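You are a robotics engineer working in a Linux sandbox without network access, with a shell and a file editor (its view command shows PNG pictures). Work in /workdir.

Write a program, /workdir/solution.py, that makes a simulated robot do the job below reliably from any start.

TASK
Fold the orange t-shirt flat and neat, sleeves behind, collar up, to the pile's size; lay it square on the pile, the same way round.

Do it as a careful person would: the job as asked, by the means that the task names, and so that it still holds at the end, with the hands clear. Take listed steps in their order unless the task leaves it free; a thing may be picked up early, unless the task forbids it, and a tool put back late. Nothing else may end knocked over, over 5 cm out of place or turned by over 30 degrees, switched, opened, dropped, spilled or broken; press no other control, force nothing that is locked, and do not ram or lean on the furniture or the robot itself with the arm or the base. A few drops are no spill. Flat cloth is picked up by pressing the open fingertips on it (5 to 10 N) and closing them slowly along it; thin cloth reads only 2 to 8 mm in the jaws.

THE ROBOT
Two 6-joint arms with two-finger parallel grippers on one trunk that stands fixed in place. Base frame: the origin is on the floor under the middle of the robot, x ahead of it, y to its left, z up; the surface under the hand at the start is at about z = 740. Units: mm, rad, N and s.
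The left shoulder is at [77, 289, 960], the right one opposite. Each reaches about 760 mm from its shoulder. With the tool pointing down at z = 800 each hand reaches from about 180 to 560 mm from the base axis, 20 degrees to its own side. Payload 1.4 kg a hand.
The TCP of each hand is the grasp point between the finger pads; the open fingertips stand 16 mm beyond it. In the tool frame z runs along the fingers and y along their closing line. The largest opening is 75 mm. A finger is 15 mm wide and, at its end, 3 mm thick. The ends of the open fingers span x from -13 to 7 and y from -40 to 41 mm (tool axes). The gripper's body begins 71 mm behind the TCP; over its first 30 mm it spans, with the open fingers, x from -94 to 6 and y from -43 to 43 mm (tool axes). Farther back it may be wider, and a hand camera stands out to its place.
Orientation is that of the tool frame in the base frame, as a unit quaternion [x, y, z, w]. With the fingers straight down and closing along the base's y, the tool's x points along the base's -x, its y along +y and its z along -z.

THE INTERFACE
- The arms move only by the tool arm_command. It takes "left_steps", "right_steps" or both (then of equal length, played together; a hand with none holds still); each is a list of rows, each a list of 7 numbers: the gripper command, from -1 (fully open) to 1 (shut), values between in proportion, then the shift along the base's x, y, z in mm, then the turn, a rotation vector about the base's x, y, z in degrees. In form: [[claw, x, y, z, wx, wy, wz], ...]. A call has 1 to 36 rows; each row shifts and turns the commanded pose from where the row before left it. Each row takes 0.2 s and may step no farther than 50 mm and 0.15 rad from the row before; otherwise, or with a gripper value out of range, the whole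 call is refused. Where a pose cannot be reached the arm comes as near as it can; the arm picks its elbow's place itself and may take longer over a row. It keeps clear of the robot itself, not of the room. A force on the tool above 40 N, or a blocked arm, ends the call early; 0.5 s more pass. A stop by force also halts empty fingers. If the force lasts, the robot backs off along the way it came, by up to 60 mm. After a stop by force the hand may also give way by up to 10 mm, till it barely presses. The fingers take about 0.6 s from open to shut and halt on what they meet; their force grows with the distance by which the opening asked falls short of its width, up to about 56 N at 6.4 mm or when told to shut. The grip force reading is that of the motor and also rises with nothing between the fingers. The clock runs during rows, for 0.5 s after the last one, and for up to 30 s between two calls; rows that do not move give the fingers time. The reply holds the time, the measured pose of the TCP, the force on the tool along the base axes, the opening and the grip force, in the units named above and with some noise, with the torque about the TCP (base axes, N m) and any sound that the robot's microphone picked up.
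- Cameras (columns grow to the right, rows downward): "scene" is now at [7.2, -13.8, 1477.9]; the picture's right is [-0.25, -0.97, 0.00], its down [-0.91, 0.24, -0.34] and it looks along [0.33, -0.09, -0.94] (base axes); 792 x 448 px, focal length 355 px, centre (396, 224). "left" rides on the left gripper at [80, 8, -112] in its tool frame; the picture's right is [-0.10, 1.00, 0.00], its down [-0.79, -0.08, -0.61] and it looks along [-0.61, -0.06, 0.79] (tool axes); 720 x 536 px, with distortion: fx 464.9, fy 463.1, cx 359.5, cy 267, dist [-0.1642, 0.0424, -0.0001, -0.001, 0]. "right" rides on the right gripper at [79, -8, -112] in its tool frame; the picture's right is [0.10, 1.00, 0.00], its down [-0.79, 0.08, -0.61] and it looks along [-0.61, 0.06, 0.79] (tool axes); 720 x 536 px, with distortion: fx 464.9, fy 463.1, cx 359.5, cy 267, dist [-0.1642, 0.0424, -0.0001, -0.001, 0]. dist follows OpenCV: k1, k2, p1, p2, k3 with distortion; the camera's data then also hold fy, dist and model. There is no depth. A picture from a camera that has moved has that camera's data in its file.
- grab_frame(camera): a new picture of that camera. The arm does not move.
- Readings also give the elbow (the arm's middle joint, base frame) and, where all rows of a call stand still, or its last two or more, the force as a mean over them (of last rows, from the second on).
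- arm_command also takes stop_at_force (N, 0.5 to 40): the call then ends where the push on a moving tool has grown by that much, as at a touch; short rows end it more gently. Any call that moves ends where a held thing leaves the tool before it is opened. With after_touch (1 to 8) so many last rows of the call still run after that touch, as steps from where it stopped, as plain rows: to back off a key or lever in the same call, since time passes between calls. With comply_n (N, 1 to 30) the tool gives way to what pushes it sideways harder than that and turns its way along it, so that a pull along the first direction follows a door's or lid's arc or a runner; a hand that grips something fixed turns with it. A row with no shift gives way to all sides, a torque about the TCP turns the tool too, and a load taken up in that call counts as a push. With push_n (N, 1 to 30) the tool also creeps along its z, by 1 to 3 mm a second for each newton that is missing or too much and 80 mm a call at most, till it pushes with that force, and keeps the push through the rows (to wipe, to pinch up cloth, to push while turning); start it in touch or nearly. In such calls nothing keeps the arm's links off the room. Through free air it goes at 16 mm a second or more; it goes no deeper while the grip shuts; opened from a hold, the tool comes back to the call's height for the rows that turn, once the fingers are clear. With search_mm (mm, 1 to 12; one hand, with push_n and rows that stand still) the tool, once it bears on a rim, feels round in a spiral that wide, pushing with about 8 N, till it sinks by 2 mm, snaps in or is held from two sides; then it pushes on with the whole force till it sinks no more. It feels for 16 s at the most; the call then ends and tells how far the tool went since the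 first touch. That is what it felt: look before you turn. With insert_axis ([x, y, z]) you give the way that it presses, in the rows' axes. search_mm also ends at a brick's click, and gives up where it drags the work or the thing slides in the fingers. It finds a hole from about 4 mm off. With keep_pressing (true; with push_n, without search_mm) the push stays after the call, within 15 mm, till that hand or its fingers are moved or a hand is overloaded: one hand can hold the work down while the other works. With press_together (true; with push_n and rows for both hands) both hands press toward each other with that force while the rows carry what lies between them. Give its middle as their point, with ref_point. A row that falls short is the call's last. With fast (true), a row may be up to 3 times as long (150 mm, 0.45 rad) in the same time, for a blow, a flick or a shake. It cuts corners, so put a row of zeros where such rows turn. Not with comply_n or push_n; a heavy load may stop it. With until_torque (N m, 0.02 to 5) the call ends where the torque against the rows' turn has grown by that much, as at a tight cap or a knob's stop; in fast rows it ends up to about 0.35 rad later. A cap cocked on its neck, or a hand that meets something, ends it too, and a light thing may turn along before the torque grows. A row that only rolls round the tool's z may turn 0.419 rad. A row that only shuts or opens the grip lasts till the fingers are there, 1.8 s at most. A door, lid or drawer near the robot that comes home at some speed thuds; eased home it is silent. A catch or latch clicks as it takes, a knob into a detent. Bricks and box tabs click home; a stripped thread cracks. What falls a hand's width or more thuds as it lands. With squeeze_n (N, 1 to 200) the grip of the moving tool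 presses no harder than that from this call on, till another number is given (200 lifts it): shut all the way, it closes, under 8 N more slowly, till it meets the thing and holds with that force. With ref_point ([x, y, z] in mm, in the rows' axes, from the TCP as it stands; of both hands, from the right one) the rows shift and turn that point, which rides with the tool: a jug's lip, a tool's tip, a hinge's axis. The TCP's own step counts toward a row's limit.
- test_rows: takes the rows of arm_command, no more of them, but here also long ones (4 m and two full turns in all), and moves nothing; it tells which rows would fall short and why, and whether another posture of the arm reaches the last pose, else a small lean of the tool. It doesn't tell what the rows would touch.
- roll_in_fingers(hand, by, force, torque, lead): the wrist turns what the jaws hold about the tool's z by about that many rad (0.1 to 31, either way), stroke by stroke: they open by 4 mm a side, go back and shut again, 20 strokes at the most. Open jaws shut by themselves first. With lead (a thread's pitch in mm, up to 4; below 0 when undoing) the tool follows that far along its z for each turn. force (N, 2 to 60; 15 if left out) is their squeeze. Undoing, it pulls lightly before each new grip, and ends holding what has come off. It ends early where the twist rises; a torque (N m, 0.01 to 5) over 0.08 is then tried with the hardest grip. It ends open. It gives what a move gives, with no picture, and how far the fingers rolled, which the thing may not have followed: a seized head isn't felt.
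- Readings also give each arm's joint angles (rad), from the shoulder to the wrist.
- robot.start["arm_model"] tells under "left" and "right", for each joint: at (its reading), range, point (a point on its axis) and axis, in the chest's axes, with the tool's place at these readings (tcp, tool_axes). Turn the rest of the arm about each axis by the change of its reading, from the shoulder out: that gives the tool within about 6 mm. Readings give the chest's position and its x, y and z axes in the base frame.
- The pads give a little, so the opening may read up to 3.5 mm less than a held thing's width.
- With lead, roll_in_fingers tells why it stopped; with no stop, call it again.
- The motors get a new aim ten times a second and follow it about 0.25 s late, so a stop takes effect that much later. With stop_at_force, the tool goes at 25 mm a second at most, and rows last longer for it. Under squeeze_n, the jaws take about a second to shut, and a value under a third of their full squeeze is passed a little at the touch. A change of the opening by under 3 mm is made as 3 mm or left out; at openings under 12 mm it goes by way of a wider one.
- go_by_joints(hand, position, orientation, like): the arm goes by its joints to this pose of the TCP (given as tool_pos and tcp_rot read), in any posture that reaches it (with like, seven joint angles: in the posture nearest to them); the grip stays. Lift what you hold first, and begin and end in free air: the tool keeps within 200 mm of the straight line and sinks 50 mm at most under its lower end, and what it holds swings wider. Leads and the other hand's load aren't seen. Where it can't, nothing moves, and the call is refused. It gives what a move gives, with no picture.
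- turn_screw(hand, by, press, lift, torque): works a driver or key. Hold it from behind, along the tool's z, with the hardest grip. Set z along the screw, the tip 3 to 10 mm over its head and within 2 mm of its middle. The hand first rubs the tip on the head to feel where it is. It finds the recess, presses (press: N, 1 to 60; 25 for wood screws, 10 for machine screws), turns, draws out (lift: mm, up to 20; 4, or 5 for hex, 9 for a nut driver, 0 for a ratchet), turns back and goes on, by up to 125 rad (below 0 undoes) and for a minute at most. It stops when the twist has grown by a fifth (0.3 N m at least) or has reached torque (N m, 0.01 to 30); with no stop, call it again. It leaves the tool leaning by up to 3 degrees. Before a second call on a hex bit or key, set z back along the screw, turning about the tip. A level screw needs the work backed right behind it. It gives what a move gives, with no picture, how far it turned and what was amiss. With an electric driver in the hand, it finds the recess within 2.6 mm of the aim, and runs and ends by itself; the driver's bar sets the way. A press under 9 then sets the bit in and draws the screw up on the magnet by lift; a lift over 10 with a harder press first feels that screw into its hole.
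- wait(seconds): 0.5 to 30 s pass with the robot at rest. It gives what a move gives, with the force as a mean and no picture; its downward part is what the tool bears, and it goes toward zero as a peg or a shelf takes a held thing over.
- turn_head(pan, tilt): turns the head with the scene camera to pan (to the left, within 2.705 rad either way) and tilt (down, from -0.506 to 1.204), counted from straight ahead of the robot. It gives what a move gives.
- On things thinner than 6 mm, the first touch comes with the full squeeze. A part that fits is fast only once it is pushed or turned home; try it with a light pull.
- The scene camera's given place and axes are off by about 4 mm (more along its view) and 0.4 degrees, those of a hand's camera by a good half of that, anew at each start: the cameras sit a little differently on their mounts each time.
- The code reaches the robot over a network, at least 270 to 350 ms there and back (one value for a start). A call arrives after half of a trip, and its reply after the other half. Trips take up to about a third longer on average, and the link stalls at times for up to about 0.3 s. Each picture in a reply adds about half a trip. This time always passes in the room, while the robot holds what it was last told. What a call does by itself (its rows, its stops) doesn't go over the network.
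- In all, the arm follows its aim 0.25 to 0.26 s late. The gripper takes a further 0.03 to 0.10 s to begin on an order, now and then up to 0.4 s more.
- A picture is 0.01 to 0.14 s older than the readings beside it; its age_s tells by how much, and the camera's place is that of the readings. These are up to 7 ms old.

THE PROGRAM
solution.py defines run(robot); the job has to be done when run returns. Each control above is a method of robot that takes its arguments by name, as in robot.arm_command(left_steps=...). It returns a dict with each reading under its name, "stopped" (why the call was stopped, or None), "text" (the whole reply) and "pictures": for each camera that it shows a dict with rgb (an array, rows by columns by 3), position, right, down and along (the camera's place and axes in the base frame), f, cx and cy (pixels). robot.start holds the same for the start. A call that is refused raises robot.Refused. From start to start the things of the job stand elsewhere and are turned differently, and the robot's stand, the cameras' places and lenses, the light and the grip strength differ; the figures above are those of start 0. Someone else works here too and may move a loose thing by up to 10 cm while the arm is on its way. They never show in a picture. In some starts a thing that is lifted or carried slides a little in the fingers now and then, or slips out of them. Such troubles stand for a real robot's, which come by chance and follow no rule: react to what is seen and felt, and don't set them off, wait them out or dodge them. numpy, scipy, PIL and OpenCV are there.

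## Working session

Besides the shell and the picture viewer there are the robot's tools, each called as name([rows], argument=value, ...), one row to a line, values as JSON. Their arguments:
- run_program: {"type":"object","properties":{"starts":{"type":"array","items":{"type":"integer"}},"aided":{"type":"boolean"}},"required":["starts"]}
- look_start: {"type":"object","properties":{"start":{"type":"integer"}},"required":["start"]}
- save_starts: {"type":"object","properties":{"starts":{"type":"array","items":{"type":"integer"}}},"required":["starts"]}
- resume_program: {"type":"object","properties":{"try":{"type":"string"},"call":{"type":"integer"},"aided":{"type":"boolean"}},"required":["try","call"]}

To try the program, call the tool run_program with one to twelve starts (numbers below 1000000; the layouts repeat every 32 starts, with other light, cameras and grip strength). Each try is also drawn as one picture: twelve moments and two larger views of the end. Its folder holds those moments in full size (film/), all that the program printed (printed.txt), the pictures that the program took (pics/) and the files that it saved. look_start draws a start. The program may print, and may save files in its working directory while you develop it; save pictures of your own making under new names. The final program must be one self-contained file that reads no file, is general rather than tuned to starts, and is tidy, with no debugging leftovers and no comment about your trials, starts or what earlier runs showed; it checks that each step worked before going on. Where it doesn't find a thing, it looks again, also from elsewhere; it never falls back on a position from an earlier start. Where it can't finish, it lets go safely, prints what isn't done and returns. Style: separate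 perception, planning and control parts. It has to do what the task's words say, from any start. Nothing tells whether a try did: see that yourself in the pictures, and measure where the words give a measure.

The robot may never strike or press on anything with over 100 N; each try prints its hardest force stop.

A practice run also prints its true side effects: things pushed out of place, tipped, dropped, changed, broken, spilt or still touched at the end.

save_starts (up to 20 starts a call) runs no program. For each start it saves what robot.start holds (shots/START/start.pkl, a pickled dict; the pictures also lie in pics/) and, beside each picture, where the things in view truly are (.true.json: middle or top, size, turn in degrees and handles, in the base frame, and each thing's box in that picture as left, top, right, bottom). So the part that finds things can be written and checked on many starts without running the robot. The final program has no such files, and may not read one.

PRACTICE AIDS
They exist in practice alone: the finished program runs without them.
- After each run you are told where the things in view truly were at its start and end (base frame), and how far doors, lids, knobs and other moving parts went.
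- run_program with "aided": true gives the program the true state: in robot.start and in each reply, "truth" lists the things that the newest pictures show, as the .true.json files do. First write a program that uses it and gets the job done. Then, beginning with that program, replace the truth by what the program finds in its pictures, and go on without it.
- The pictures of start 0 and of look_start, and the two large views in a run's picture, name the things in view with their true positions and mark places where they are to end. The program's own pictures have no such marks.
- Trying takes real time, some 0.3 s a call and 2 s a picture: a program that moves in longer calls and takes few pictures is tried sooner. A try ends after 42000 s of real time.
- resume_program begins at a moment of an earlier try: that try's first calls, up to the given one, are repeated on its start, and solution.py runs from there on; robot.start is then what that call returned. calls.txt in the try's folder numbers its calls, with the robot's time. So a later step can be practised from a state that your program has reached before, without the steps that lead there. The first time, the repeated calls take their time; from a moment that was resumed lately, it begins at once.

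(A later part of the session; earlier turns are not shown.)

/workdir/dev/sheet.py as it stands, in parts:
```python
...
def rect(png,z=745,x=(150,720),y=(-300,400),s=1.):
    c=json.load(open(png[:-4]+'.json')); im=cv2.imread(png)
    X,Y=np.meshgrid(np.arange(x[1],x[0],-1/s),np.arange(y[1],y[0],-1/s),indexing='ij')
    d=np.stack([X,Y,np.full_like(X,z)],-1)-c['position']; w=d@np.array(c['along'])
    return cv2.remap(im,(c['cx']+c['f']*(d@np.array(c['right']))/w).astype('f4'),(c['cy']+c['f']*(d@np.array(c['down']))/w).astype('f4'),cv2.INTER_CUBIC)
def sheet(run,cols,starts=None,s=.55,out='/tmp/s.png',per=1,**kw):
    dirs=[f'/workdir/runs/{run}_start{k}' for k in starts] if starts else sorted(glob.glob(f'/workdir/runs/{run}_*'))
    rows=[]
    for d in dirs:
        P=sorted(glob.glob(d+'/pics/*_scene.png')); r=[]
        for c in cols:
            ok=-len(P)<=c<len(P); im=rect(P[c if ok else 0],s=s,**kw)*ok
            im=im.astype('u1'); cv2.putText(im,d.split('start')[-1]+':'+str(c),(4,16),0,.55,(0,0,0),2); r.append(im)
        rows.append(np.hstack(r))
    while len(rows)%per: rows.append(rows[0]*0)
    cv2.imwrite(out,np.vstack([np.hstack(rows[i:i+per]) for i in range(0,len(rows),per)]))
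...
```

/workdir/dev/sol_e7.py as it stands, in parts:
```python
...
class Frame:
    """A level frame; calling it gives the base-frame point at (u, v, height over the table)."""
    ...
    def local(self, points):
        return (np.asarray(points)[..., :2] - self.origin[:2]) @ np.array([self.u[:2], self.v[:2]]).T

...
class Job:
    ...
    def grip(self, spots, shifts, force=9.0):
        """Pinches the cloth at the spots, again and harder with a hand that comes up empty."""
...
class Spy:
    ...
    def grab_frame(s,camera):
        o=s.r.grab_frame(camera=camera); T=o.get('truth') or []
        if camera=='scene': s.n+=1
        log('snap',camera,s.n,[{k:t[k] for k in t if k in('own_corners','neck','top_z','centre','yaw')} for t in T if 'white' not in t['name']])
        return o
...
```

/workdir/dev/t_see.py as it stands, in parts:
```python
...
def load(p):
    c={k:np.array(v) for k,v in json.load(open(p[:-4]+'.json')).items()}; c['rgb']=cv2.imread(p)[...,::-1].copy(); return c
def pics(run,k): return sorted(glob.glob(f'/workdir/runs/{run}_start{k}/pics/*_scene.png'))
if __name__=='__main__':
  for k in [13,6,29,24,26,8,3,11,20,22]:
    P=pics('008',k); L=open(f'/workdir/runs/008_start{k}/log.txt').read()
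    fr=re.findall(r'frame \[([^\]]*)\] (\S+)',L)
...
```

```bash
cd /workdir/dev; cat > an1.py <<'E'
import sys,re,ast
exec(open('t_see.py').read().split("if __name__")[0])
run=sys.argv[1]
for d in sorted(glob.glob(f'/workdir/runs/{run}_*')):
    k=d.split('start')[-1]; L=open(d+'/log.txt').read()
    sn={int(a):ast.literal_eval(b) for a,b in re.findall(r'snap scene (\d+) (.*)',L)}
    A=re.search(r'foldA \[([^\]]*)\] (\S+) (\S+) \[([^\]]*)\]',L); O=re.search(r'oblong \(array\(\[([^\]]*)\]\), (\S+), array\(\[([^\]]*)\]',L)
    sh=re.findall(r'shirt \(array\(\[([^\]]*)\]\), (\S+), (\d+), (\d+)',L)
    f=lambda s:np.array([float(x) for x in s.replace(',',' ').split()])
    F=Frame(f(O[1]),float(O[2])); n=int(sys.argv[2])
    t=[t for t in sn[n] if 'neck' in t][0]; c=F.local(np.array(t['own_corners'])); nk=F.local(np.array(t['neck']))
    t5=[t for t in sn[n-1] if 'neck' in t][0]; FA=Frame(f(A[1]),float(A[2]))
    pin=re.findall(r'pinch<grip.*',L)
    e=[re.findall(r'e\[([^\]]*)\]',p) for p in pin[:2]]
    print(k.rjust(2),'rot',f(sh[1][0])[:2],sh[1][1],sh[1][2],'A',f(A[4]),'c',FA.local(np.array(t5['own_corners']))[[0,3],1],'| strip',f(O[3]),'hem',c[:2,1],'slv',c[2:,1],'neck %.0f'%nk[1],'eA',[int(f(x)[0]) for x in e[0]],'eB',[int(f(x)[0]) for x in e[1]])
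E
python an1.py 010 6; sed -n 1,60p ../runs/010_start13/log.txt | cut -c1-230 | grep -v "snap\|TEXT" | head -32
```

```text
 1 rot [ 395. -187.] np.float64(86.5) 434 A [100. 101.] c [ 52. -28.] | strip [438. 182.  -3.  17.] hem [ 43. -53.] slv [ 58. -51.] neck 10 eA [-4, -5] eB [22, 22]
11 rot [ 420. -167.] np.float64(85.4) 447 A [97. 98.] c [ 51. -45.] | strip [441. 172.  -2.  11.] hem [  6. -40.] slv [ 58. -79.] neck 8 eA [-2, -4] eB [30, 19]
13 rot [ 402. -199.] np.float64(89.3) 438 A [108. 102.] c [ 69. -21.] | strip [431. 194.  -7.  13.] hem [ 66. -61.] slv [ 32. -36.] neck 5 eA [-3, -7] eB [20, 20]
19 rot [ 384. -215.] np.float64(85.2) 432 A [91. 87.] c [ 46. -42.] | strip [438. 176.  -3.   6.] hem [ 36. -25.] slv [ 63. -71.] neck 16 eA [-2, -7] eB [24, 19]
22 rot [ 432. -164.] np.float64(94.6) 426 A [104. 100.] c [ 76. -13.] | strip [430. 199.  -4.   6.] hem [ 62. -42.] slv [ 39. -28.] neck -17 eA [-4, -3] eB [18, 19]
24 rot [ 414. -177.] np.float64(89.0) 437 A [103.  92.] c [ 58. -43.] | strip [439. 168.   0.   9.] hem [ 10. -31.] slv [ 36. -80.] neck 18 eA [-4, -3] eB [24, 20]
25 rot [ 421. -196.] np.float64(94.9) 428 A [104. 102.] c [ 67. -11.] | strip [428. 191.  -4.   9.] hem [ 57. -45.] slv [ 39. -26.] neck 0 eA [-4, -6] eB [19, 21]
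29 rot [ 406. -187.] np.float64(90.0) 446 A [101. 106.] c [ 51. -24.] | strip [442. 193.  -3.   9.] hem [ 46. -46.] slv [ 57. -40.] neck -13 eA [-3, -4] eB [30, 19]
 3 rot [408. -88.] np.float64(88.6) 427 A [100.  94.] c [ 54. -28.] | strip [433. 190.  -3.  10.] hem [ 46. -59.] slv [ 49. -49.] neck -1 eA [-6, -5] eB [20, 19]
 4 rot [ 392. -204.] np.float64(86.2) 428 A [102.  96.] c [ 72. -28.] | strip [439. 192.  -2.  16.] hem [ 64. -55.] slv [ 52. -37.] neck 2 eA [-3, -6] eB [19, 23]
 6 rot [ 391. -198.] np.float64(85.8) 430 A [85. 85.] c [ 32. -46.] | strip [431. 174.  -2.  12.] hem [ 18. -40.] slv [ 55. -69.] neck 20 eA [-5, -2] eB [22, 29]
 8 rot [ 413. -197.] np.float64(90.4) 424 A [113.  95.] c [ 90. -21.] | strip [436. 202.  -2.  11.] hem [ 77. -45.] slv [ 48. -26.] neck -2 eA [-5, -8] eB [18, 19]
{'top': (205, 150), 'vA': 106, 'vB': 90, 'drag': (28, 10), 'phi': 30, 'open': True, 'lyaw': 25, 'half': 'G1', 'splay': 28, 'wh': 36.0, 'inside': 28, 'wrel': 34.0, 'carry': 'hang', 'wc': 40.0, 'scoop': 20, 'outside': 10, 'follow': 
[9s t=3.4] calibrate<make_strip(5)  | l [371. 130. 799.] e[ 1. -0.  4.] r[ 0. -1.  0.] F[ 0.  0. -0.] w0.0 g39.2 | r [ 371. -115.  796.] e[ 1. -5.  1.] r[ 0. -1.  0.] F[-12.  -4.   1.] w0.0 g42.7
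calibration [array([-16., -17.])]
[21s t=7.4] park<calibrate(12)  | l [283. 494. 900.] e[3. 4. 0.] r[0. 0. 1.] F[7. 3. 2.] w0.0 g39.4 | r [ 212. -490.  946.] e[-3.  0. -4.] r[ 0.  1. -0.] F[-1.  1. -2.] w0.0 g41.8
true offset [-1.  4.  0.]
pile (array([ 290., -384.,  740.]), 5.5, array([213., 169.,   3.,   4.]))
shirt (array([207., -11., 740.]), np.float64(-1.4), 450, 334)
[35s t=11.9] hover<slide(13)  | l [521. 134. 766.] e[-4.  2.  6.] r[-0.  0. -0.] F[-8.  4.  1.] w0.0 g38.9 | r [ 264. -115.  763.] e[2. 2. 3.] r[ 1. -0. -0.] F[ 1. -1.  2.] w0.0 g42.7
[186s t=17.2] slide<turn_shirt(22)  | l [257. 111. 740.] e[17. -7.  8.] r[-2. -3.  0.] F[4. 0. 4.] w0.0 g39.1 | r [ 512. -125.  741.] e[-1. -5. 19.] r[-0.  0. -1.] F[-14.  -6.   7.] w0.0 g42.6
[223s t=18.9] slide<turn_shirt(4)  | l [238. 123. 831.] e[-2.  5. -4.] r[ 1.  0. -0.] F[ 0.  1. -3.] w0.0 g38.4 | r [ 514. -120.  829.] e[ 1. -0. -6.] r[-0. -0. -0.] F[ 3.  1. -1.] w0.0 g42.5
[234s t=23.5] park<slide(19)  | l [284. 491. 900.] e[ 4.  1. -0.] r[-0.  0. -0.] F[4. 2. 2.] w0.0 g38.6 | r [ 215. -490.  949.] e[ 0. -0. -1.] r[-0. -0.  0.] F[-4.  5. -4.] w0.0 g42.3
shirt (array([ 402., -199.,  740.]), np.float64(89.3), 438, 333)
[246s t=27.1] hover<grip(11)  | l [303. 162. 761.] e[ 3. -1.  1.] r[-1. -0. -1.] F[0. 1. 2.] w45.1 g0.0 | r [ 299. -144.  763.] e[2. 3. 3.] r[ 1. -0. -1.] F[0. 0. 3.] w45.1 g0.1
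[335s t=30.4] pinch<grip(12)  | l [316. 166. 738.] e[-3.  2. 12.] r[ 0.  0. -0.] F[-3.  1. 11.] w2.9 g55.3 | r [ 309. -149.  740.] e[-7.  0. 14.] r[-1.  0.  0.] F[-5. -1. 13.] w3.7 g20.9
[425s t=32.9] fold_side<make_strip(8)  | l [527. 158. 897.] e[ 1. -2.  7.] r[-0. -0. -1.] F[-13.   5.  -4.] w2.9 g55.0 | r [ 521. -144.  898.] e[-1.  6.  8.] r[ 0. -1.  0.] F[-1.  0. -1.] w3.7 g20.6
[531s t=36.0] fold_side<make_strip(11)  | l [296. 163. 748.] e[ 3. -1. -2.] r[-0.  0. -1.] F[ 4. -1. -0.] w2.9 g54.7 | r [ 290. -146.  748.] e[ 1.  2. -2.] r[0. 0. 0.] F[ 5.  2. -1.] w3.7 g21.0
[579s t=38.3] release<fold_side(7)  | l [293. 166. 845.] e[-0.  2. -5.] r[ 0.  1. -1.] F[-3.  1. -4.] w29.9 g0.1 | r [ 287. -149.  847.] e[-2. -2. -3.] r[-1.  1.  0.] F[ 1. -1. -4.] w29.7 g0.0
[587s t=41.6] park<fold_side(12)  | l [279. 488. 898.] e[-1. -2. -2.] r[-0.  0. -0.] F[-1. -1. -2.] w29.9 g0.0 | r [ 215. -489.  949.] e[ 0.  1. -1.] r[-0. -0.  1.] F[-4.  4. -3.] w29.7 g0.0
foldA [ 385. -198.  740.] 89.2 0.86 [108. 102.]
[601s t=46.4] hover<grip(17)  | l [483. 163. 769.] e[2. 2. 9.] r[-0. -1.  0.] F[-2. -0.  2.] w46.0 g0.0 | r [ 476. -147.  766.] e[3. 1. 6.] r[ 1. -1. -1.] F[-2. -2.  2.] w45.8 g0.2
[682s t=49.8] pinch<grip(13)  | l [479. 161. 738.] e[20.  0. 22.] r[ 1. -3. -1.] F[ 3. -1.  9.] w2.2 g16.1 | r [ 471. -148.  740.] e[20.  1. 25.] r[ 0. -4. -0.] F[3. 0. 8.] w3.3 g19.1
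[771s t=52.5] fold_side<make_strip(9)  | l [261. 162. 890.] e[ 5. -2.  0.] r[-0. -0. -1.] F[ 5. -2.  0.] w2.2 g15.2 | r [ 250. -146.  888.] e[ 2. -0. -2.] r[ 0. -1. -0.] F[6. 2. 1.] w3.3 g19.7
[855s t=55.3] fold_side<make_strip(10)  | l [470. 161. 754.] e[-0. -1.  4.] r[ 0. -0. -0.] F[-10.   3.   2.] w2.2 g15.4 | r [ 464. -148.  751.] e[1. 0. 1.] r[-0. -1. -0.] F[-10.  -5.   2.] w3.3 g19.5
[916s t=57.5] release<fold_side(7)  | l [469. 164. 843.] e[-2.  2. -7.] r[ 1.  1. -0.] F[-1. -0. -2.] w30.4 g0.1 | r [ 459. -151.  839.] e[ -4.  -3. -11.] r[-1.  1. -0.] F[ 0. -0. -3.] w30.4 g0.1
[924s t=60.8] park<fold_side(12)  | l [285. 489. 898.] e[ 5. -1. -2.] r[ 0.  0. -0.] F[4. 1. 0.] w30.4 g0.0 | r [ 214. -493.  949.] e[-1. -3. -1.] r[-1.  0.  0.] F[-3.  3. -3.] w30.4 g0.0
oblong (array([ 379., -204.,  740.]), 89.0, array([431., 194.,  -7.,  13.]))
[941s t=64.4] hover<slide(11)  | l [380. 134. 767.] e[ 5. -2.  7.] r[-1. -0. -1.] F[-1.  2.  3.] w0.0 g42.3 | r [ 382. -121.  765.] e[1. 3. 5.] r[ 1. -0. -1.] F[-1. -2.  2.] w75.0 g0.1
[1102s t=68.3] slide<turn_back(15)  | l [517.  71. 742.] e[ 5.  5. 21.] r[ 1. -1.  0.] F[ 1. -1.  5.] w0.0 g42.2 | r [287. -67. 744.] e[ 3. -6. 14.] r[-1. -0.  0.] F[-2. -5.  8.] w74.8 g0.2
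[1154s t=70.0] slide<turn_back(4)  | l [513.  71. 828.] e[ 1.  6. -7.] r[1. 0. 0.] F[ 8. -5. -1.] w0.0 g42.4 | r [285. -66. 830.] e[ 1. -5. -5.] r[-1.  0. -0.] F[ 0. -1. -2.] w75.0 g0.1
[1162s t=73.1] park<slide(11)  | l [283. 493. 897.] e[ 3.  3. -3.] r[-0.  0. -0.] F[ 2. -0. -2.] w0.0 g41.9 | r [ 212. -491.  944.] e[-3. -1. -6.] r[-0.  0. -0.] F[ 1.  2. -1.] w75.0 g0.1
oblong (array([ 228., -113.,  740.]), 31.8, array([438., 191.,  -7.,  18.]))
[1177s t=78.2] hover<grip(16)  | l [375.  66. 763.] e[5. 1. 3.] r[-0. -1. -1.] F[ 2. -1.  2.] w40.0 g0.0 | r [455. -65. 769.] e[ 5. -2.  9.] r[-0. -1. -0.] F[-0.  0.  2.] w39.2 g0.0
```

```bash
cd /workdir/dev; grep -v TEXT ../runs/008_start13/log.txt | cut -c1-260 | sed -n 18,34p; for k in 6 29 24 26 8; do grep -v TEXT ../runs/008_start$k/log.txt | cut -c1-260 | sed -n 21,23p; done; cat devlib2.py | sed -n 1,52p
```

```text
snap scene lifted {'centre': [319.0, 22.0, 802.0], 'top_z': 902.0, 'own_corners': [[381.0, -207.0, 742.0], [314.0, -204.0, 843.0], [346.0, 120.0, 753.0], [455.0, 118.0, 741.0]], 'neck': [285.0, 220.0, 812.0]}
[1577s t=41.7] drape(9)  | l [486. 153. 755.] e[-1. -1.  5.] r[-0. -0.  1.] F[-10.   3.   0.] w3.3 g22.6 | r [ 483. -148.  756.] e[-3.  2.  6.] r[ 0. -1. -0.] F[-10.  -5.   1.] w3.3 g33.1
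[1712s t=43.9] release(7)  | l [483. 155. 840.] e[ -5.   1. -10.] r[0. 1. 0.] F[-2.  1. -3.] w30.1 g0.0 | r [ 481. -149.  842.] e[-4.  2. -8.] r[-0.  1. -0.] F[-7. -3. -2.] w30.1 g0.0
[1721s t=46.4] park(8)  | l [300. 479. 880.] e[ 0. -1. -0.] r[0. 0. 0.] F[ 4.  1. -1.] w30.1 g0.0 | r [ 330. -371.  889.] e[ 0. -1. -1.] r[-1.  0.  0.] F[ 0.  1. -1.] w30.1 g0.2
snap scene folded {'centre': [418.0, 22.0, 748.0], 'top_z': 767.0, 'own_corners': [[411.0, -204.0, 742.0], [463.0, -207.0, 742.0], [385.0, 121.0, 745.0], [493.0, 115.0, 741.0]], 'neck': [410.0, 220.0, 742.0]}
strip width 168 taper -0.9 len 438
[2006s t=52.8] pinch(25)  | l [300. 480. 880.] e[-0. -0. -0.] r[-0.  0.  0.] F[2. 1. 0.] w30.1 g0.0 | r [421.  22. 745.] e[ 4.  6. 23.] r[ 1. -1. -0.] F[-4. -2.  6.] w6.6 g13.3
[2320s t=56.0] hang(11)  | l [300. 480. 880.] e[-0. -0. -0.] r[-0.  0.  0.] F[2. 0. 0.] w30.1 g0.1 | r [ 422.   35. 1021.] e[ 4. -1. -9.] r[-2.  1. -0.] F[8. 6. 1.] w6.4 g11.7
snap scene hanging {'centre': [429.0, 35.0, 921.0], 'top_z': 1036.0, 'own_corners': [[433.0, 3.0, 809.0], [481.0, -2.0, 803.0], [396.0, 46.0, 893.0], [460.0, 8.0, 878.0]], 'neck': [457.0, 58.0, 829.0]}
snap right  {'centre': [429.0, 32.0, 921.0], 'top_z': 1036.0, 'own_corners': [[432.0, -3.0, 810.0], [479.0, -11.0, 804.0], [395.0, 44.0, 893.0], [459.0, 4.0, 879.0]], 'neck': [456.0, 53.0, 828.0]}
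[2479s t=60.2] over(12)  | l [300. 480. 880.] e[-0. -0. -0.] r[-0.  0.  0.] F[2. 2. 0.] w30.1 g0.1 | r [ 502. -363. 1034.] e[0. 2. 2.] r[-0. -0.  1.] F[-1.  1. -1.] w6.2 g10.2
snap scene over {'centre': [502.0, -357.0, 936.0], 'top_z': 1048.0, 'own_corners': [[471.0, -357.0, 826.0], [469.0, -405.0, 811.0], [510.0, -315.0, 907.0], [481.0, -389.0, 891.0]], 'neck': [528.0, -366.0, 840.0]}
[2638s t=65.3] lay(18)  | l [300. 480. 880.] e[-0. -0. -0.] r[-0.  0.  0.] F[ 2.  1. -1.] w30.1 g0.1 | r [ 206. -390.  803.] e[7. 1. 3.] r[ 1. -1. -0.] F[ 4. -0.  0.] w6.2 g10.0
snap scene laid {'centre': [297.0, -373.0, 798.0], 'top_z': 823.0, 'own_corners': [[396.0, -375.0, 798.0], [413.0, -414.0, 795.0], [328.0, -325.0, 795.0], [334.0, -397.0, 787.0]], 'neck': [400.0, -366.0, 807.0]}
snap right  {'centre': [297.0, -373.0, 798.0], 'top_z': 823.0, 'own_corners': [[396.0, -375.0, 798.0], [413.0, -414.0, 795.0], [328.0, -325.0, 795.0], [334.0, -397.0, 787.0]], 'neck': [400.0, -366.0, 807.0]}
[2754s t=68.8] release(8)  | l [299. 480. 880.] e[-1. -0. -0.] r[-0.  0.  0.] F[ 2.  1. -0.] w30.1 g0.2 | r [ 220. -388.  896.] e[-4.  3. -4.] r[ 0.  1. -0.] F[-0. -1. -4.] w49.9 g0.0
[2759s t=70.9] away(6)  | l [299. 480. 880.] e[-1. -0. -0.] r[-0.  0.  0.] F[ 2.  0. -1.] w30.1 g0.0 | r [ 330. -638.  936.] e[0. 2. 6.] r[-1. -0. -0.] F[-9. 11. -4.] w49.9 g0.0
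[1747s t=46.0] park(8)  | l [302. 481. 879.] e[ 2.  1. -1.] r[ 0.  0. -0.] F[ 4.  1. -1.] w30.6 g0.0 | r [ 329. -370.  887.] e[-1. -0. -3.] r[-1.  1. -0.] F[6. 0. 1.] w30.0 g0.0
snap scene folded {'centre': [409.0, 37.0, 748.0], 'top_z': 770.0, 'own_corners': [[411.0, -191.0, 742.0], [442.0, -191.0, 742.0], [374.0, 144.0, 749.0], [377.0, 142.0, 751.0]], 'neck': [399.0, 231.0, 742.0]}
strip width 161 taper -1.6 len 431
[1957s t=48.1] park(14)  | l [303. 479. 878.] e[ 3. -1. -2.] r[ 0.  0. -0.] F[-2. -0. -1.] w30.4 g0.1 | r [ 333. -370.  889.] e[ 3. -0. -1.] r[-0.  0. -0.] F[ 6. -0.  1.] w29.6 g0.1
snap scene folded {'centre': [412.0, 54.0, 748.0], 'top_z': 767.0, 'own_corners': [[393.0, -178.0, 742.0], [449.0, -169.0, 741.0], [389.0, 165.0, 752.0], [389.0, 164.0, 750.0]], 'neck': [410.0, 249.0, 742.0]}
strip width 173 taper -0.6 len 436
[1970s t=47.3] park(8)  | l [303. 483. 878.] e[ 3.  3. -2.] r[ 0.  0. -0.] F[3. 1. 0.] w29.6 g0.0 | r [ 334. -368.  889.] e[ 4.  2. -1.] r[-0. -0. -0.] F[7. 0. 0.] w30.0 g0.1
snap scene folded {'centre': [406.0, 61.0, 748.0], 'top_z': 767.0, 'own_corners': [[351.0, -170.0, 742.0], [414.0, -120.0, 742.0], [368.0, 177.0, 754.0], [361.0, 147.0, 759.0]], 'neck': [407.0, 256.0, 742.0]}
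strip width 182 taper -2.1 len 435
[1623s t=42.9] park(7)  | l [303. 482. 879.] e[ 3.  2. -1.] r[ 0. -0.  0.] F[6. 2. 1.] w29.7 g0.0 | r [ 330. -371.  887.] e[ 0. -1. -3.] r[-0.  0. -0.] F[ 3.  1. -0.] w30.1 g0.2
snap scene folded {'centre': [418.0, 75.0, 747.0], 'top_z': 764.0, 'own_corners': [[410.0, -155.0, 742.0], [467.0, -145.0, 741.0], [363.0, 180.0, 746.0], [452.0, 173.0, 741.0]], 'neck': [409.0, 271.0, 742.0]}
strip width 178 taper -0.8 len 434
[1972s t=46.5] park(8)  | l [303. 482. 878.] e[ 3.  2. -2.] r[ 0. -0.  0.] F[ 5.  1. -1.] w29.7 g0.2 | r [ 336. -371.  890.] e[ 6. -1. -0.] r[-0. -0. -0.] F[ 6. -1.  1.] w30.0 g0.1
snap scene folded {'centre': [412.0, 26.0, 748.0], 'top_z': 767.0, 'own_corners': [[387.0, -206.0, 742.0], [440.0, -199.0, 741.0], [358.0, 148.0, 759.0], [358.0, 103.0, 760.0]], 'neck': [410.0, 224.0, 742.0]}
strip width 169 taper -1.2 len 434
def depth_for(arm,tip,force=8.):
    r=np.linalg.norm(tip[:2]-arm.base); return float(np.clip(force*r*r/125000+3,8,20))*1.0+2
def flat(v): return np.r_[v[:2],0.]
def pinch2(b,tips,Rs,w,shift,hover=80,force=8,tag='pinch',soft=0):
    """shift: direction in which the hand moves while closing, so that that finger stays put"""
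    keys={}
    ws=list(np.arange(w-7,9,-7))+[0,0,0]
    for h in tips:
        low=tips[h]-[0,0,depth_for(b.arms[h],tips[h],force)-soft]
        keys[h]=[K(tips[h]+[0,0,hover],Rs[h],w,50),K(tips[h]+[0,0,20],Rs[h],w,35),K(low,Rs[h],w,10),K(low-[0,0,1.2],Rs[h])]
        keys[h]+=[K(low+shift*(w-max(x,4))/2+[0,0,1.2*(-1)**i],Rs[h],x) for i,x in enumerate(ws)]
    b.move(tag,keys)
def release2(b,hs,w=30,up=100,shift=np.zeros(3)):
    b.move('release',{h:[K(b.cmd[h][0]+[0,0,1.2],None,w),K(b.cmd[h][0]+[0,0,2.4],None,w),K(b.cmd[h][0]+[0,0,3.6],None,w),K(b.cmd[h][0]+[0,0,35]+shift*.3,None,w,16),K(b.cmd[h][0]+[0,0,up]+shift,None,w)] for h in hs})
def park2(b):
    b.move('park',{'left':[K((300,480,880),pointing_down(-70),None,50)],'right':[K((330,-370,890),pointing_down(70),None,50)]})
def rotate2(b,F,G,P):
    uv={'left':np.array(P['L'],float),'right':np.array(P['R'],float)}
    tips={h:F(*uv[h]) for h in HANDS}; yaw={'left':b.arms['left'].heading(tips['left'])-30,'right':b.arms['right'].heading(tips['right'])-45}
    Rs={h:b.arms[h].leaned(tips[h]+[0,0,10],pointing_down(yaw[h])) for h in HANDS}
    way={h:[K(tips[h]+[0,0,80],Rs[h],P['w0']),K(tips[h]+[0,0,20],Rs[h],None,30),K(tips[h]-[0,0,depth_for(b.arms[h],tips[h],P['f0'])],Rs[h],None,10)] for h in tips}
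    d=uv['left']-uv['right']; d=d/np.linalg.norm(d)*P['spread']
    for t in np.linspace(0,1,7)[1:]:
        H=between(F,G,t)
        for h in HANDS:
            p=H(*(uv[h]+d*t*(1 if h=='left' else -1)))
            way[h].append(K(p-[0,0,depth_for(b.arms[h],p,P['f0'])],pointing_down(yaw[h]+(H.ang-F.ang)*P['roll']),None,32))
    b.move('turn',way)
    b.move('up',{h:[K(b.cmd[h][0]+[0,0,35],None,None,18),K(b.cmd[h][0]+[0,0,110],None)] for h in HANDS})
def side_fold2(b,F,s,P):
    us={'left':P['uf'],'right':P['un']}; v0=P['v0']; w=P['w']; vi=v0-w/2+2
    yaw={'left':F.ang-180,'right':F.ang}
    d,H=P['top']; drag=P['drag'][0 if s>0 else 1]
    up=[(-4,22)]+([(-d*.45,H*.8)] if P['arch'] else [(-d*.5,H*.55)])+[(-d,H)]
    down=[(-d*.5,H*.5+4),(drag-25,20),(drag,P['zend'])]
    Rs={h:level(b.arms[h],F(us[h],s*v0),yaw[h]) for h in us}
    pinch2(b,{h:F(us[h],s*v0) for h in us},Rs,w,-s*flat(F.v),force=P['f'])
    lean=turn(flat(F.u),-s*P['lean']) if s>0 else np.eye(3)
    b.move('lift',{h:[K(F(us[h],s*(vi+x),z),Rs[h],None,40) for x,z in up] for h in us})
    b.snap(tag='lifted')
    b.move('drape',{h:[K(F(us[h],s*(vi+x),z),lean@Rs[h],None,P['sp']) for x,z in down] for h in us})
    release2(b,HANDS,30)
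    park2(b); return b.snap(tag='folded')
def rect_of(outline,ang):
    (cx,cy),(a,c),t=cv2.minAreaRect(outline.astype('f4')); t=(t-ang+45)%90-45+ang
    F=Frame((cx,cy),t); L=F.local(outline); return F,L
def strip_frame(pic):
    F,L=rect_of(orange_outline(pic,748),90)
    mid=L[np.abs(L[:,0])<150]; a=np.polyfit(*mid[mid[:,1]>0].T,1); c=np.polyfit(*mid[mid[:,1]<0].T,1)
    hem=np.median(L[(L[:,0]<0)&(np.abs(L[:,1])<60),0])
    log('strip width %.0f taper %.1f len %.0f'%(a[1]-c[1],math.degrees(a[0]-c[0]),L[:,0].max()-hem))
    return Frame(F(hem,(a[1]+c[1])/2+hem*(a[0]+c[0])/2),F.ang+math.degrees(a[0]+c[0])/2)
```

```bash
cd /workdir/dev; python - <<'E'
import cv2,glob,numpy as np
from sheet import *
rows=[]
for k in (29,24,3,1):
    P=sorted(glob.glob(f'/workdir/runs/010_start{k}/pics/*_scene.png'))
    ims=[rect(p,z=770,x=(190,640),y=(-560,120),s=.75) for p in (P[-3],P[-2],P[-1])]
    im=np.hstack(ims); cv2.putText(im,str(k),(4,16),0,.55,(0,0,0),2); rows.append(im)
cv2.imwrite('/tmp/s.png',np.vstack(rows))
E
for k in 29 24; do grep -v "TEXT" ../runs/010_start$k/log.txt | tail -9 | cut -c1-330 | sed 's/| l [^|]*|/|/'; done
```

```text
pile (array([ 367., -349.,  740.]), -6.9, array([218., 172.,   3.,   5.]))
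[1671s t=99.5] hover<grip(11)  | r [ 391. -147.  773.] e[ 5. -2.  5.] r[-0. -1.  0.] F[-0.  1.  3.] w40.3 g0.1
[1751s t=103.3] pinch<grip(12)  | r [ 392. -128.  746.] e[ 8.  2. 18.] r[ 2. -1. -1.] F[-2. -4.  9.] w3.0 g51.6
[1818s t=106.0] carry_side<rest(9)  | r [ 381. -243.  846.] e[ 2.  1. -4.] r[-0.  0.  0.] F[ 5.  1. -1.] w3.0 g51.9
snap scene 11 [{'centre': [388.0, -167.0, 770.0], 'top_z': 856.0, 'own_corners': [[504.0, -67.0, 753.0], [438.0, -257.0, 823.0], [456.0, -164.0, 756.0], [451.0, -170.0, 749.0]], 'neck': [499.0, -184.0, 754.0]}, {'centre': [373.0, -344.0, 771.0], 'yaw': -98.0}]
[1912s t=109.8] carry_side<rest(11)  | r [ 356. -448.  804.] e[2. 6. 4.] r[ 1. -0.  0.] F[-6.  7.  0.] w3.0 g52.0
[1948s t=112.1] release<carry_side(7)  | r [ 352. -469.  892.] e[ 1.  4. -8.] r[ 1.  0. -0.] F[-1.  2. -2.] w50.2 g0.0
[1953s t=114.6] park<carry_side(8)  | r [ 218. -489.  949.] e[ 3.  1. -1.] r[ 0.  0. -0.] F[-1.  1. -2.] w50.2 g0.1
snap scene 12 [{'centre': [372.0, -323.0, 789.0], 'top_z': 813.0, 'own_corners': [[493.0, -243.0, 745.0], [419.0, -454.0, 778.0], [437.0, -319.0, 793.0], [435.0, -322.0, 787.0]], 'neck': [485.0, -336.0, 783.0]}, {'centre': [373.0, -344.0, 771.0], 'yaw': -98.0}]
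pile (array([ 409., -347.,  740.]), -3.4, array([215., 171.,   3.,   4.]))
[1622s t=102.3] hover<grip(11)  | r [ 415. -130.  778.] e[ 5. -1.  5.] r[-0. -1.  0.] F[-1. -1.  4.] w39.5 g0.0
[1710s t=106.1] pinch<grip(12)  | r [ 414. -114.  742.] e[ 6.  3. 16.] r[ 2. -1. -0.] F[-2. -3.  5.] w3.4 g56.7
[1788s t=109.2] carry_side<rest(11)  | r [ 411. -243.  881.] e[-4. -1.  1.] r[-1.  0. -1.] F[-8.  4. -1.] w3.4 g57.3
snap scene 11 [{'centre': [423.0, -208.0, 798.0], 'top_z': 903.0, 'own_corners': [[543.0, -207.0, 754.0], [463.0, -275.0, 842.0], [488.0, -225.0, 816.0], [476.0, -224.0, 821.0]], 'neck': [517.0, -205.0, 787.0]}, {'centre': [413.0, -346.0, 771.0], 'yaw': -94.0}]
[1880s t=112.6] carry_side<rest(10)  | r [ 405. -435.  806.] e[2. 5. 6.] r[ 1.  0. -1.] F[-10.   9.   2.] w3.4 g57.6
[1922s t=114.9] release<carry_side(7)  | r [ 404. -462.  897.] e[ 2. -2. -3.] r[-0.  1. -0.] F[ 6. -4.  1.] w50.5 g0.0
[1928s t=117.5] park<carry_side(9)  | r [ 213. -488.  948.] e[-2.  2. -2.] r[ 0.  0. -0.] F[-3.  4. -3.] w50.5 g0.1
snap scene 12 [{'centre': [419.0, -342.0, 794.0], 'top_z': 822.0, 'own_corners': [[534.0, -324.0, 773.0], [465.0, -411.0, 784.0], [487.0, -376.0, 788.0], [473.0, -374.0, 792.0]], 'neck': [519.0, -342.0, 785.0]}, {'centre': [411.0, -362.0, 771.0], 'yaw': -96.0}]
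```

View /tmp/s.png

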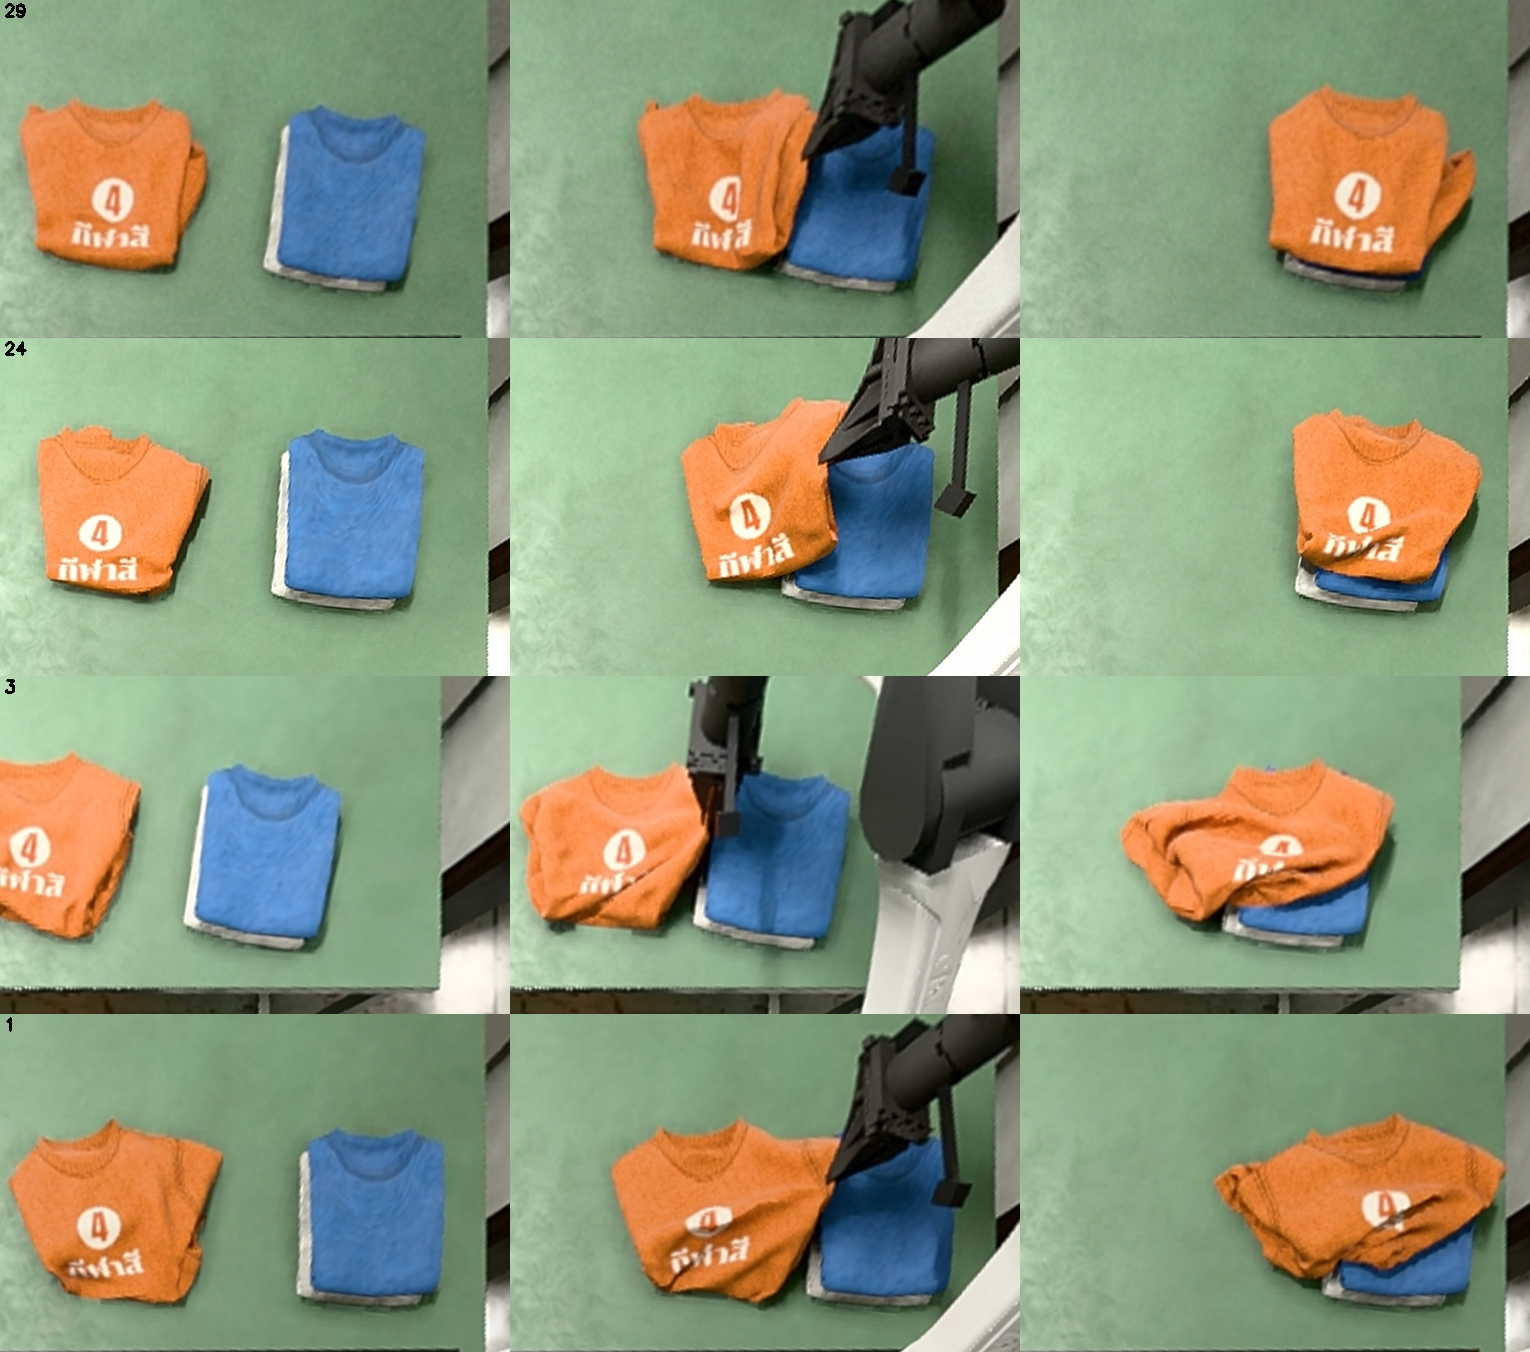

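```bash
cd /workdir; python - <<'E'
import json,glob,numpy as np,math
for k in range(32):
    try: T=json.load(open(f'shots/{k}/pics/000_scene.true.json'))['things']
    except Exception as e: print(k,'-'); continue
    b=[t for t in T if 'blue' in t['name']]; w=[t for t in T if 'white' in t['name']]; o=[t for t in T if 'orange' in t['name']][0]
    c=np.array(o['own_corners'])[:,:2]; hem=c[:2].mean(0); d=np.array(o['neck'][:2])-hem
    print(k,hem.round(),round(math.degrees(math.atan2(d[1],d[0]))),'| pile',b and (b[0]['centre'][:2],b[0]['yaw']+90),w and (w[0]['centre'][:2],w[0]['yaw']+90))
E
grep -h "stop\|Stop" runs/010_start13/log.txt runs/010_start11/log.txt | cut -c1-260
```

```text
0 [234. -55.] 8 | pile ([303.0, -463.0], 0.0) ([302.0, -461.0], -2.0)
1 [254. 120.] -10 | pile ([368.0, -380.0], -1.0) ([366.0, -378.0], -4.0)
2 [279. 148.] -2 | pile ([395.0, -276.0], 15.0) ([394.0, -267.0], 12.0)
3 [306.  91.] -2 | pile ([407.0, -243.0], -9.0) ([405.0, -245.0], -11.0)
4 [193.  28.] -2 | pile ([435.0, -399.0], -3.0) ([433.0, -399.0], -5.0)
5 [262. -26.] 11 | pile ([482.0, -393.0], -17.0) ([480.0, -389.0], -20.0)
6 [231.   7.] 3 | pile ([299.0, -353.0], -4.0) ([297.0, -354.0], -6.0)
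7 [258.  96.] 3 | pile ([515.0, -362.0], -8.0) ([513.0, -364.0], -11.0)
8 [266. -46.] -6 | pile ([443.0, -500.0], -23.0) ([441.0, -492.0], -26.0)
9 [221.  26.] 2 | pile ([343.0, -400.0], -30.0) ([342.0, -392.0], -32.0)
10 [228.  66.] -16 | pile ([342.0, -426.0], 8.0) ([342.0, -418.0], 5.0)
11 [349.  72.] 9 | pile ([503.0, -341.0], 13.0) ([502.0, -332.0], 10.0)
12 [253. 193.] -8 | pile ([363.0, -308.0], -12.0) ([361.0, -308.0], -15.0)
13 [207. -10.] -1 | pile ([293.0, -383.0], 5.0) ([294.0, -377.0], 2.0)
14 [244.  60.] -8 | pile ([390.0, -400.0], -25.0) ([389.0, -391.0], -28.0)
15 [270. 124.] 0 | pile ([437.0, -388.0], -6.0) ([436.0, -390.0], -8.0)
16 [236.  78.] 12 | pile ([321.0, -301.0], 12.0) ([320.0, -292.0], 10.0)
17 [232. 104.] -9 | pile ([331.0, -351.0], -26.0) ([330.0, -342.0], -29.0)
18 [203. -52.] -1 | pile ([405.0, -476.0], -23.0) ([403.0, -467.0], -25.0)
19 [172.   2.] 0 | pile ([302.0, -484.0], 9.0) ([302.0, -475.0], 6.0)
20 [210.  86.] -4 | pile ([411.0, -372.0], 24.0) ([408.0, -371.0], 21.0)
21 [247. 169.] -21 | pile ([414.0, -378.0], -13.0) ([412.0, -376.0], -16.0)
22 [220. 104.] -9 | pile ([321.0, -323.0], 6.0) ([321.0, -316.0], 3.0)
23 [334. 104.] -1 | pile ([519.0, -370.0], -13.0) ([517.0, -369.0], -15.0)
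24 [240.  82.] 3 | pile ([413.0, -346.0], -4.0) ([411.0, -346.0], -7.0)
25 [205.  58.] -9 | pile ([324.0, -404.0], -17.0) ([322.0, -400.0], -19.0)
26 [233.  76.] 5 | pile ([390.0, -316.0], 14.0) ([389.0, -307.0], 12.0)
27 [286.  28.] 12 | pile ([394.0, -336.0], -4.0) ([392.0, -336.0], -6.0)
28 [264. 110.] 3 | pile ([447.0, -328.0], 9.0) ([447.0, -319.0], 6.0)
29 [205.  40.] 2 | pile ([373.0, -344.0], -8.0) ([371.0, -346.0], -11.0)
30 [262.  48.] -4 | pile ([341.0, -361.0], -4.0) ([339.0, -362.0], -7.0)
31 [249.  23.] -4 | pile ([403.0, -401.0], 15.0) ([401.0, -392.0], 12.0)
[1582s t=100.6] pinch<grip(11) stopped in row 4 (right hand): the force on the tool passed its limit at 45 N (the readings are from after the stop); the commanded pose is now the measured one | l [282. 490. 898.] e[ 2. -0. -2.] r[-0.  0. -0.] F[ 0. -0. -0.] w3
   TEXT ['stops so far: 1, the hardest at 45 N', 'stopped in row 4 (right hand): the force on the tool passed its limit at 45 N (the readings are from after the stop); the commanded pose is now the measured one']
   TEXT ['stops so far: 1, the hardest at 45 N']
   TEXT ['stops so far: 1, the hardest at 45 N']
   TEXT ['stops so far: 1, the hardest at 45 N']
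   TEXT ['stops so far: 1, the hardest at 45 N']
   TEXT ['stops so far: 1, the hardest at 45 N']
[1512s t=82.4] pinch<grip(13) stopped in row 12 (left hand): the force on the tool passed its limit at 40 N (the readings are from after the stop); the commanded pose is now the measured one | l [410.  79. 755.] e[17.  8. 35.] r[ 1. -3.  2.] F[1. 0. 1.] w0.5 g
   TEXT ['stops so far: 1, the hardest at 40 N', 'stopped in row 12 (left hand): the force on the tool passed its limit at 40 N (the readings are from after the stop); the commanded pose is now the measured one']
   TEXT ['stops so far: 1, the hardest at 40 N']
   TEXT ['stops so far: 1, the hardest at 40 N']
   TEXT ['stops so far: 1, the hardest at 40 N']
   TEXT ['stops so far: 1, the hardest at 40 N']
   TEXT ['stops so far: 1, the hardest at 40 N']
   TEXT ['stops so far: 1, the hardest at 40 N']
   TEXT ['stops so far: 1, the hardest at 40 N']
   TEXT ['stops so far: 1, the hardest at 40 N']
   TEXT ['stops so far: 1, the hardest at 40 N']
   TEXT ['stops so far: 1, the hardest at 40 N']
   TEXT ['stops so far: 1, the hardest at 40 N']
   TEXT ['stops so far: 1, the hardest at 40 N']
   TEXT ['stops so far: 1, the hardest at 40 N']
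   TEXT ['stops so far: 1, the hardest at 40 N']
```

```bash
cd /workdir/dev; for k in 29 24 13 22 11; do echo == $k; grep -v "TEXT\|snap" ../runs/010_start$k/log.txt | awk '/turn_back/{f=1} f' | sed -n 4,10p | cut -c1-220 | sed 's/stopped in.*measured one/STOP/; s/ g[0-9.]*//g'; done; python - <<'E'
import cv2,glob,numpy as np
ims=[]
for k in (29,24,13,22):
    P=sorted(glob.glob(f'/workdir/runs/010_start{k}/pics/*_scene.png')); ims.append(cv2.resize(cv2.imread(P[8])[40:340,230:560],None,fx=1.3,fy=1.3))
cv2.imwrite('/tmp/s.png',np.hstack(ims))
E
```

```text
== 29
oblong (array([ 220., -114.,  740.]), 33.1, array([445., 191.,  -3.,   8.]))
[1197s t=77.5] hover<grip(16)  | l [369.  67. 767.] e[ 7. -2.  7.] r[-1. -1. -0.] F[0. 1. 3.] w39.9 | r [447. -62. 766.] e[ 2. -4.  6.] r[-0. -1. -1.] F[0. 0. 1.] w39.1
[1353s t=81.6] pinch<grip(13)  | l [389.  50. 754.] e[ 32. -20.  31.] r[-5. -6. -0.] F[ 0.  1. 10.] w4.6 | r [450. -55. 747.] e[ 7.  1. 29.] r[ 1. -1. -1.] F[-1. -2. 11.] w4.2
[1472s t=85.1] half<rest(13)  | l [562.  16. 980.] e[-2.  1. -0.] r[0. 0. 1.] F[-11.   4.  -6.] w4.6 | r [ 542. -132.  973.] e[-4.  4. -7.] r[0. 1. 1.] F[-4.  0. -3.] w4.2
[1594s t=89.3] half<rest(14)  | l [316.  42. 762.] e[10. -4.  5.] r[-1. -1. -0.] F[ 4. -1.  0.] w4.2 | r [ 293. -102.  758.] e[5. 3. 1.] r[ 0. -1.  1.] F[5. 1. 0.] w4.2
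[1647s t=91.6] release<half(7)  | l [305.  68. 851.] e[-4.  2. -6.] r[1. 1. 0.] F[-0. -1. -3.] w34.2 | r [ 284. -126.  852.] e[-2. -2. -5.] r[-1.  0. -0.] F[-1.  1. -4.] w34.2
[1657s t=95.2] park<half(13)  | l [281. 491. 896.] e[ 1.  1. -4.] r[-0.  0. -0.] F[ 3.  0. -0.] w34.2 | r [ 216. -488.  949.] e[ 1.  2. -1.] r[-0. -0.  1.] F[-2.  2. -2.] w34.2
== 24
oblong (array([221., -98., 740.]), 31.1, array([439., 165.,  -0.,   9.]))
[1177s t=81.0] hover<grip(16)  | l [379.  66. 767.] e[ 5. -1.  7.] r[-1. -1.  0.] F[0. 0. 2.] w39.9 | r [443. -41. 769.] e[ 6. -1.  9.] r[ 0. -1. -1.] F[5. 2. 1.] w39.9
[1303s t=84.5] pinch<grip(13)  | l [399.  44. 756.] e[ 28. -24.  34.] r[-5. -6. -0.] F[-0.  1. 12.] w4.6 | r [446. -34. 745.] e[12.  6. 28.] r[ 2. -2. -1.] F[ 1. -1.  8.] w2.7
[1418s t=87.9] half<rest(12)  | l [577.  17. 978.] e[-3. -2.  0.] r[-0.  0.  0.] F[-16.   4.  -6.] w4.6 | r [ 567. -101.  963.] e[ -5.   5. -14.] r[-0.  2.  1.] F[-6. -1. -4.] w2.7
[1540s t=92.2] half<rest(14)  | l [334.  27. 763.] e[11. -7.  6.] r[-2. -1. -0.] F[ 4. -2.  0.] w4.2 | r [321. -86. 758.] e[5. 4. 1.] r[ 1. -0.  1.] F[ 6.  2. -2.] w2.7
[1599s t=94.5] release<half(7)  | l [322.  56. 851.] e[-3.  2. -6.] r[ 1.  1. -0.] F[ 0. -0. -4.] w34.2 | r [ 313. -110.  853.] e[-3.  0. -4.] r[-1.  1. -0.] F[ 2.  2. -2.] w33.4
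[1609s t=98.1] park<half(13)  | l [285. 491. 899.] e[ 5.  1. -1.] r[ 0. -0. -0.] F[3. 1. 0.] w34.2 | r [ 214. -490.  950.] e[-1.  0.  0.] r[-0.  0.  0.] F[-4.  4. -4.] w33.4
== 13
oblong (array([ 228., -113.,  740.]), 31.8, array([438., 191.,  -7.,  18.]))
[1177s t=78.2] hover<grip(16)  | l [375.  66. 763.] e[5. 1. 3.] r[-0. -1. -1.] F[ 2. -1.  2.] w40.0 | r [455. -65. 769.] e[ 5. -2.  9.] r[-0. -1. -0.] F[-0.  0.  2.] w39.2
[1279s t=81.6] pinch<grip(13)  | l [387.  51. 742.] e[ 20. -14.  21.] r[-4. -4. -1.] F[-1.  1.  6.] w3.7 | r [455. -61. 746.] e[ 7.  2. 29.] r[ 1. -1. -1.] F[-1. -2. 11.] w4.0
[1363s t=84.2] half<rest(9)  | l [471.  92. 979.] e[-3.  3.  2.] r[ 0. -0.  0.] F[-9.  3. -5.] w3.7 | r [547. -47. 966.] e[ -3.  -4. -11.] r[-1.  1. -0.] F[-3. -0. -2.] w3.7
[1482s t=88.4] half<rest(14)  | l [258. -40. 763.] e[ 6. -1.  6.] r[-0. -1. -0.] F[1. 0. 3.] w3.7 | r [ 329. -168.  756.] e[ 1.  2. -1.] r[ 0.  0. -0.] F[ 4.  1. -1.] w3.5
[1534s t=90.7] release<half(7)  | l [242. -19. 850.] e[ 0.  3. -7.] r[ 1.  0. -1.] F[ 2. -1. -2.] w33.7 | r [ 334. -186.  851.] e[-4.  2. -6.] r[ 0.  1. -0.] F[ 1.  1. -2.] w33.7
[1545s t=94.5] park<half(15)  | l [283. 490. 898.] e[ 3.  0. -2.] r[ 0.  0. -0.] F[ 4.  1. -0.] w33.7 | r [ 214. -489.  948.] e[-1.  1. -2.] r[-0. -0.  1.] F[-2.  3. -2.] w33.7
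== 22
oblong (array([219., -81., 740.]), 28.2, array([432., 190.,  -0.,   4.]))
[1443s t=87.3] hover<grip(16)  | l [374.  84. 763.] e[ 4. -2.  3.] r[-0. -1.  0.] F[-0. -0.  4.] w40.3 | r [446. -48. 767.] e[ 4. -1.  7.] r[-0. -1. -0.] F[-4. -2.  2.] w40.0
[1542s t=90.8] pinch<grip(13)  | l [393.  68. 745.] e[ 24. -19.  22.] r[-4. -5. -0.] F[-2.  1.  8.] w6.0 | r [451. -39. 741.] e[12.  7. 25.] r[ 2. -2. -0.] F[-1. -1.  8.] w2.1
[1631s t=93.7] half<rest(10)  | l [469. 115. 972.] e[-2. -1. -2.] r[ 0. -0.  1.] F[-7.  1. -6.] w5.2 | r [545. -14. 959.] e[ -1.  -0. -15.] r[-1.  2. -0.] F[13.  6.  3.] w2.1
[1741s t=97.9] half<rest(14)  | l [258. -13. 761.] e[ 5. -4.  4.] r[-0. -1.  0.] F[1. 2. 3.] w5.2 | r [ 327. -136.  752.] e[-1.  4. -5.] r[0. 1. 0.] F[ 6.  2. -3.] w2.1
[1796s t=100.2] release<half(7)  | l [244.   9. 850.] e[ 1.  2. -7.] r[ 1.  0. -0.] F[ 1.  1. -3.] w34.3 | r [ 334. -155.  851.] e[-4.  2. -6.] r[0. 1. 0.] F[-4.  1. -3.] w34.1
[1806s t=104.0] park<half(15)  | l [283. 490. 896.] e[ 3. -0. -4.] r[ 0. -0.  0.] F[ 0.  1. -1.] w34.3 | r [ 214. -487.  948.] e[-1.  3. -2.] r[-0. -0.  0.] F[-1.  3. -4.] w34.1
== 11
oblong (array([ 259., -109.,  740.]), 36.2, array([439., 170.,  -3.,  10.]))
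[1406s t=79.4] hover<grip(17)  | l [399.  70. 768.] e[ 4. -1.  8.] r[-0. -1. -0.] F[ 1. -1.  3.] w40.2 | r [474. -35. 768.] e[ 3. -2.  8.] r[ 0. -1. -1.] F[-0.  0.  3.] w39.4
[1512s t=82.4] pinch<grip(13) STOP | l [410.  79. 755.] e[17.  8
[1591s t=84.7] release<grip(7)  | l [406.  79. 842.] e[ -3.  -0. -14.] r[0. 1. 0.] F[ 2.  0. -4.] w39.4 | r [479. -27. 751.] e[ 0.  0. -0.] r[-0. -0.  0.] F[ 0. -0.  1.] w4.6
[1640s t=86.2] hover<grip(3)  | l [398.  68. 761.] e[ 4. -3.  1.] r[-1. -1.  0.] F[-2.  2.  4.] w39.4 | r [479. -27. 751.] e[ 0. -0. -0.] r[-0. -0.  0.] F[0. 0. 2.] w4.6
[1756s t=89.6] pinch<grip(13)  | l [410.  73. 751.] e[18. -0. 40.] r[-0. -3.  2.] F[-7.  8. 30.] w3.8 | r [479. -27. 751.] e[ 0.  0. -0.] r[ 0. -0.  0.] F[0. 0. 1.] w4.6
[1850s t=92.8] half<rest(10)  | l [492.  84. 975.] e[-1. -1. -3.] r[-0. -0.  0.] F[-4.  1. -2.] w3.5 | r [555. -29. 963.] e[ -3.  -2. -15.] r[-2.  1.  0.] F[-4. -1. -2.] w4.1
```

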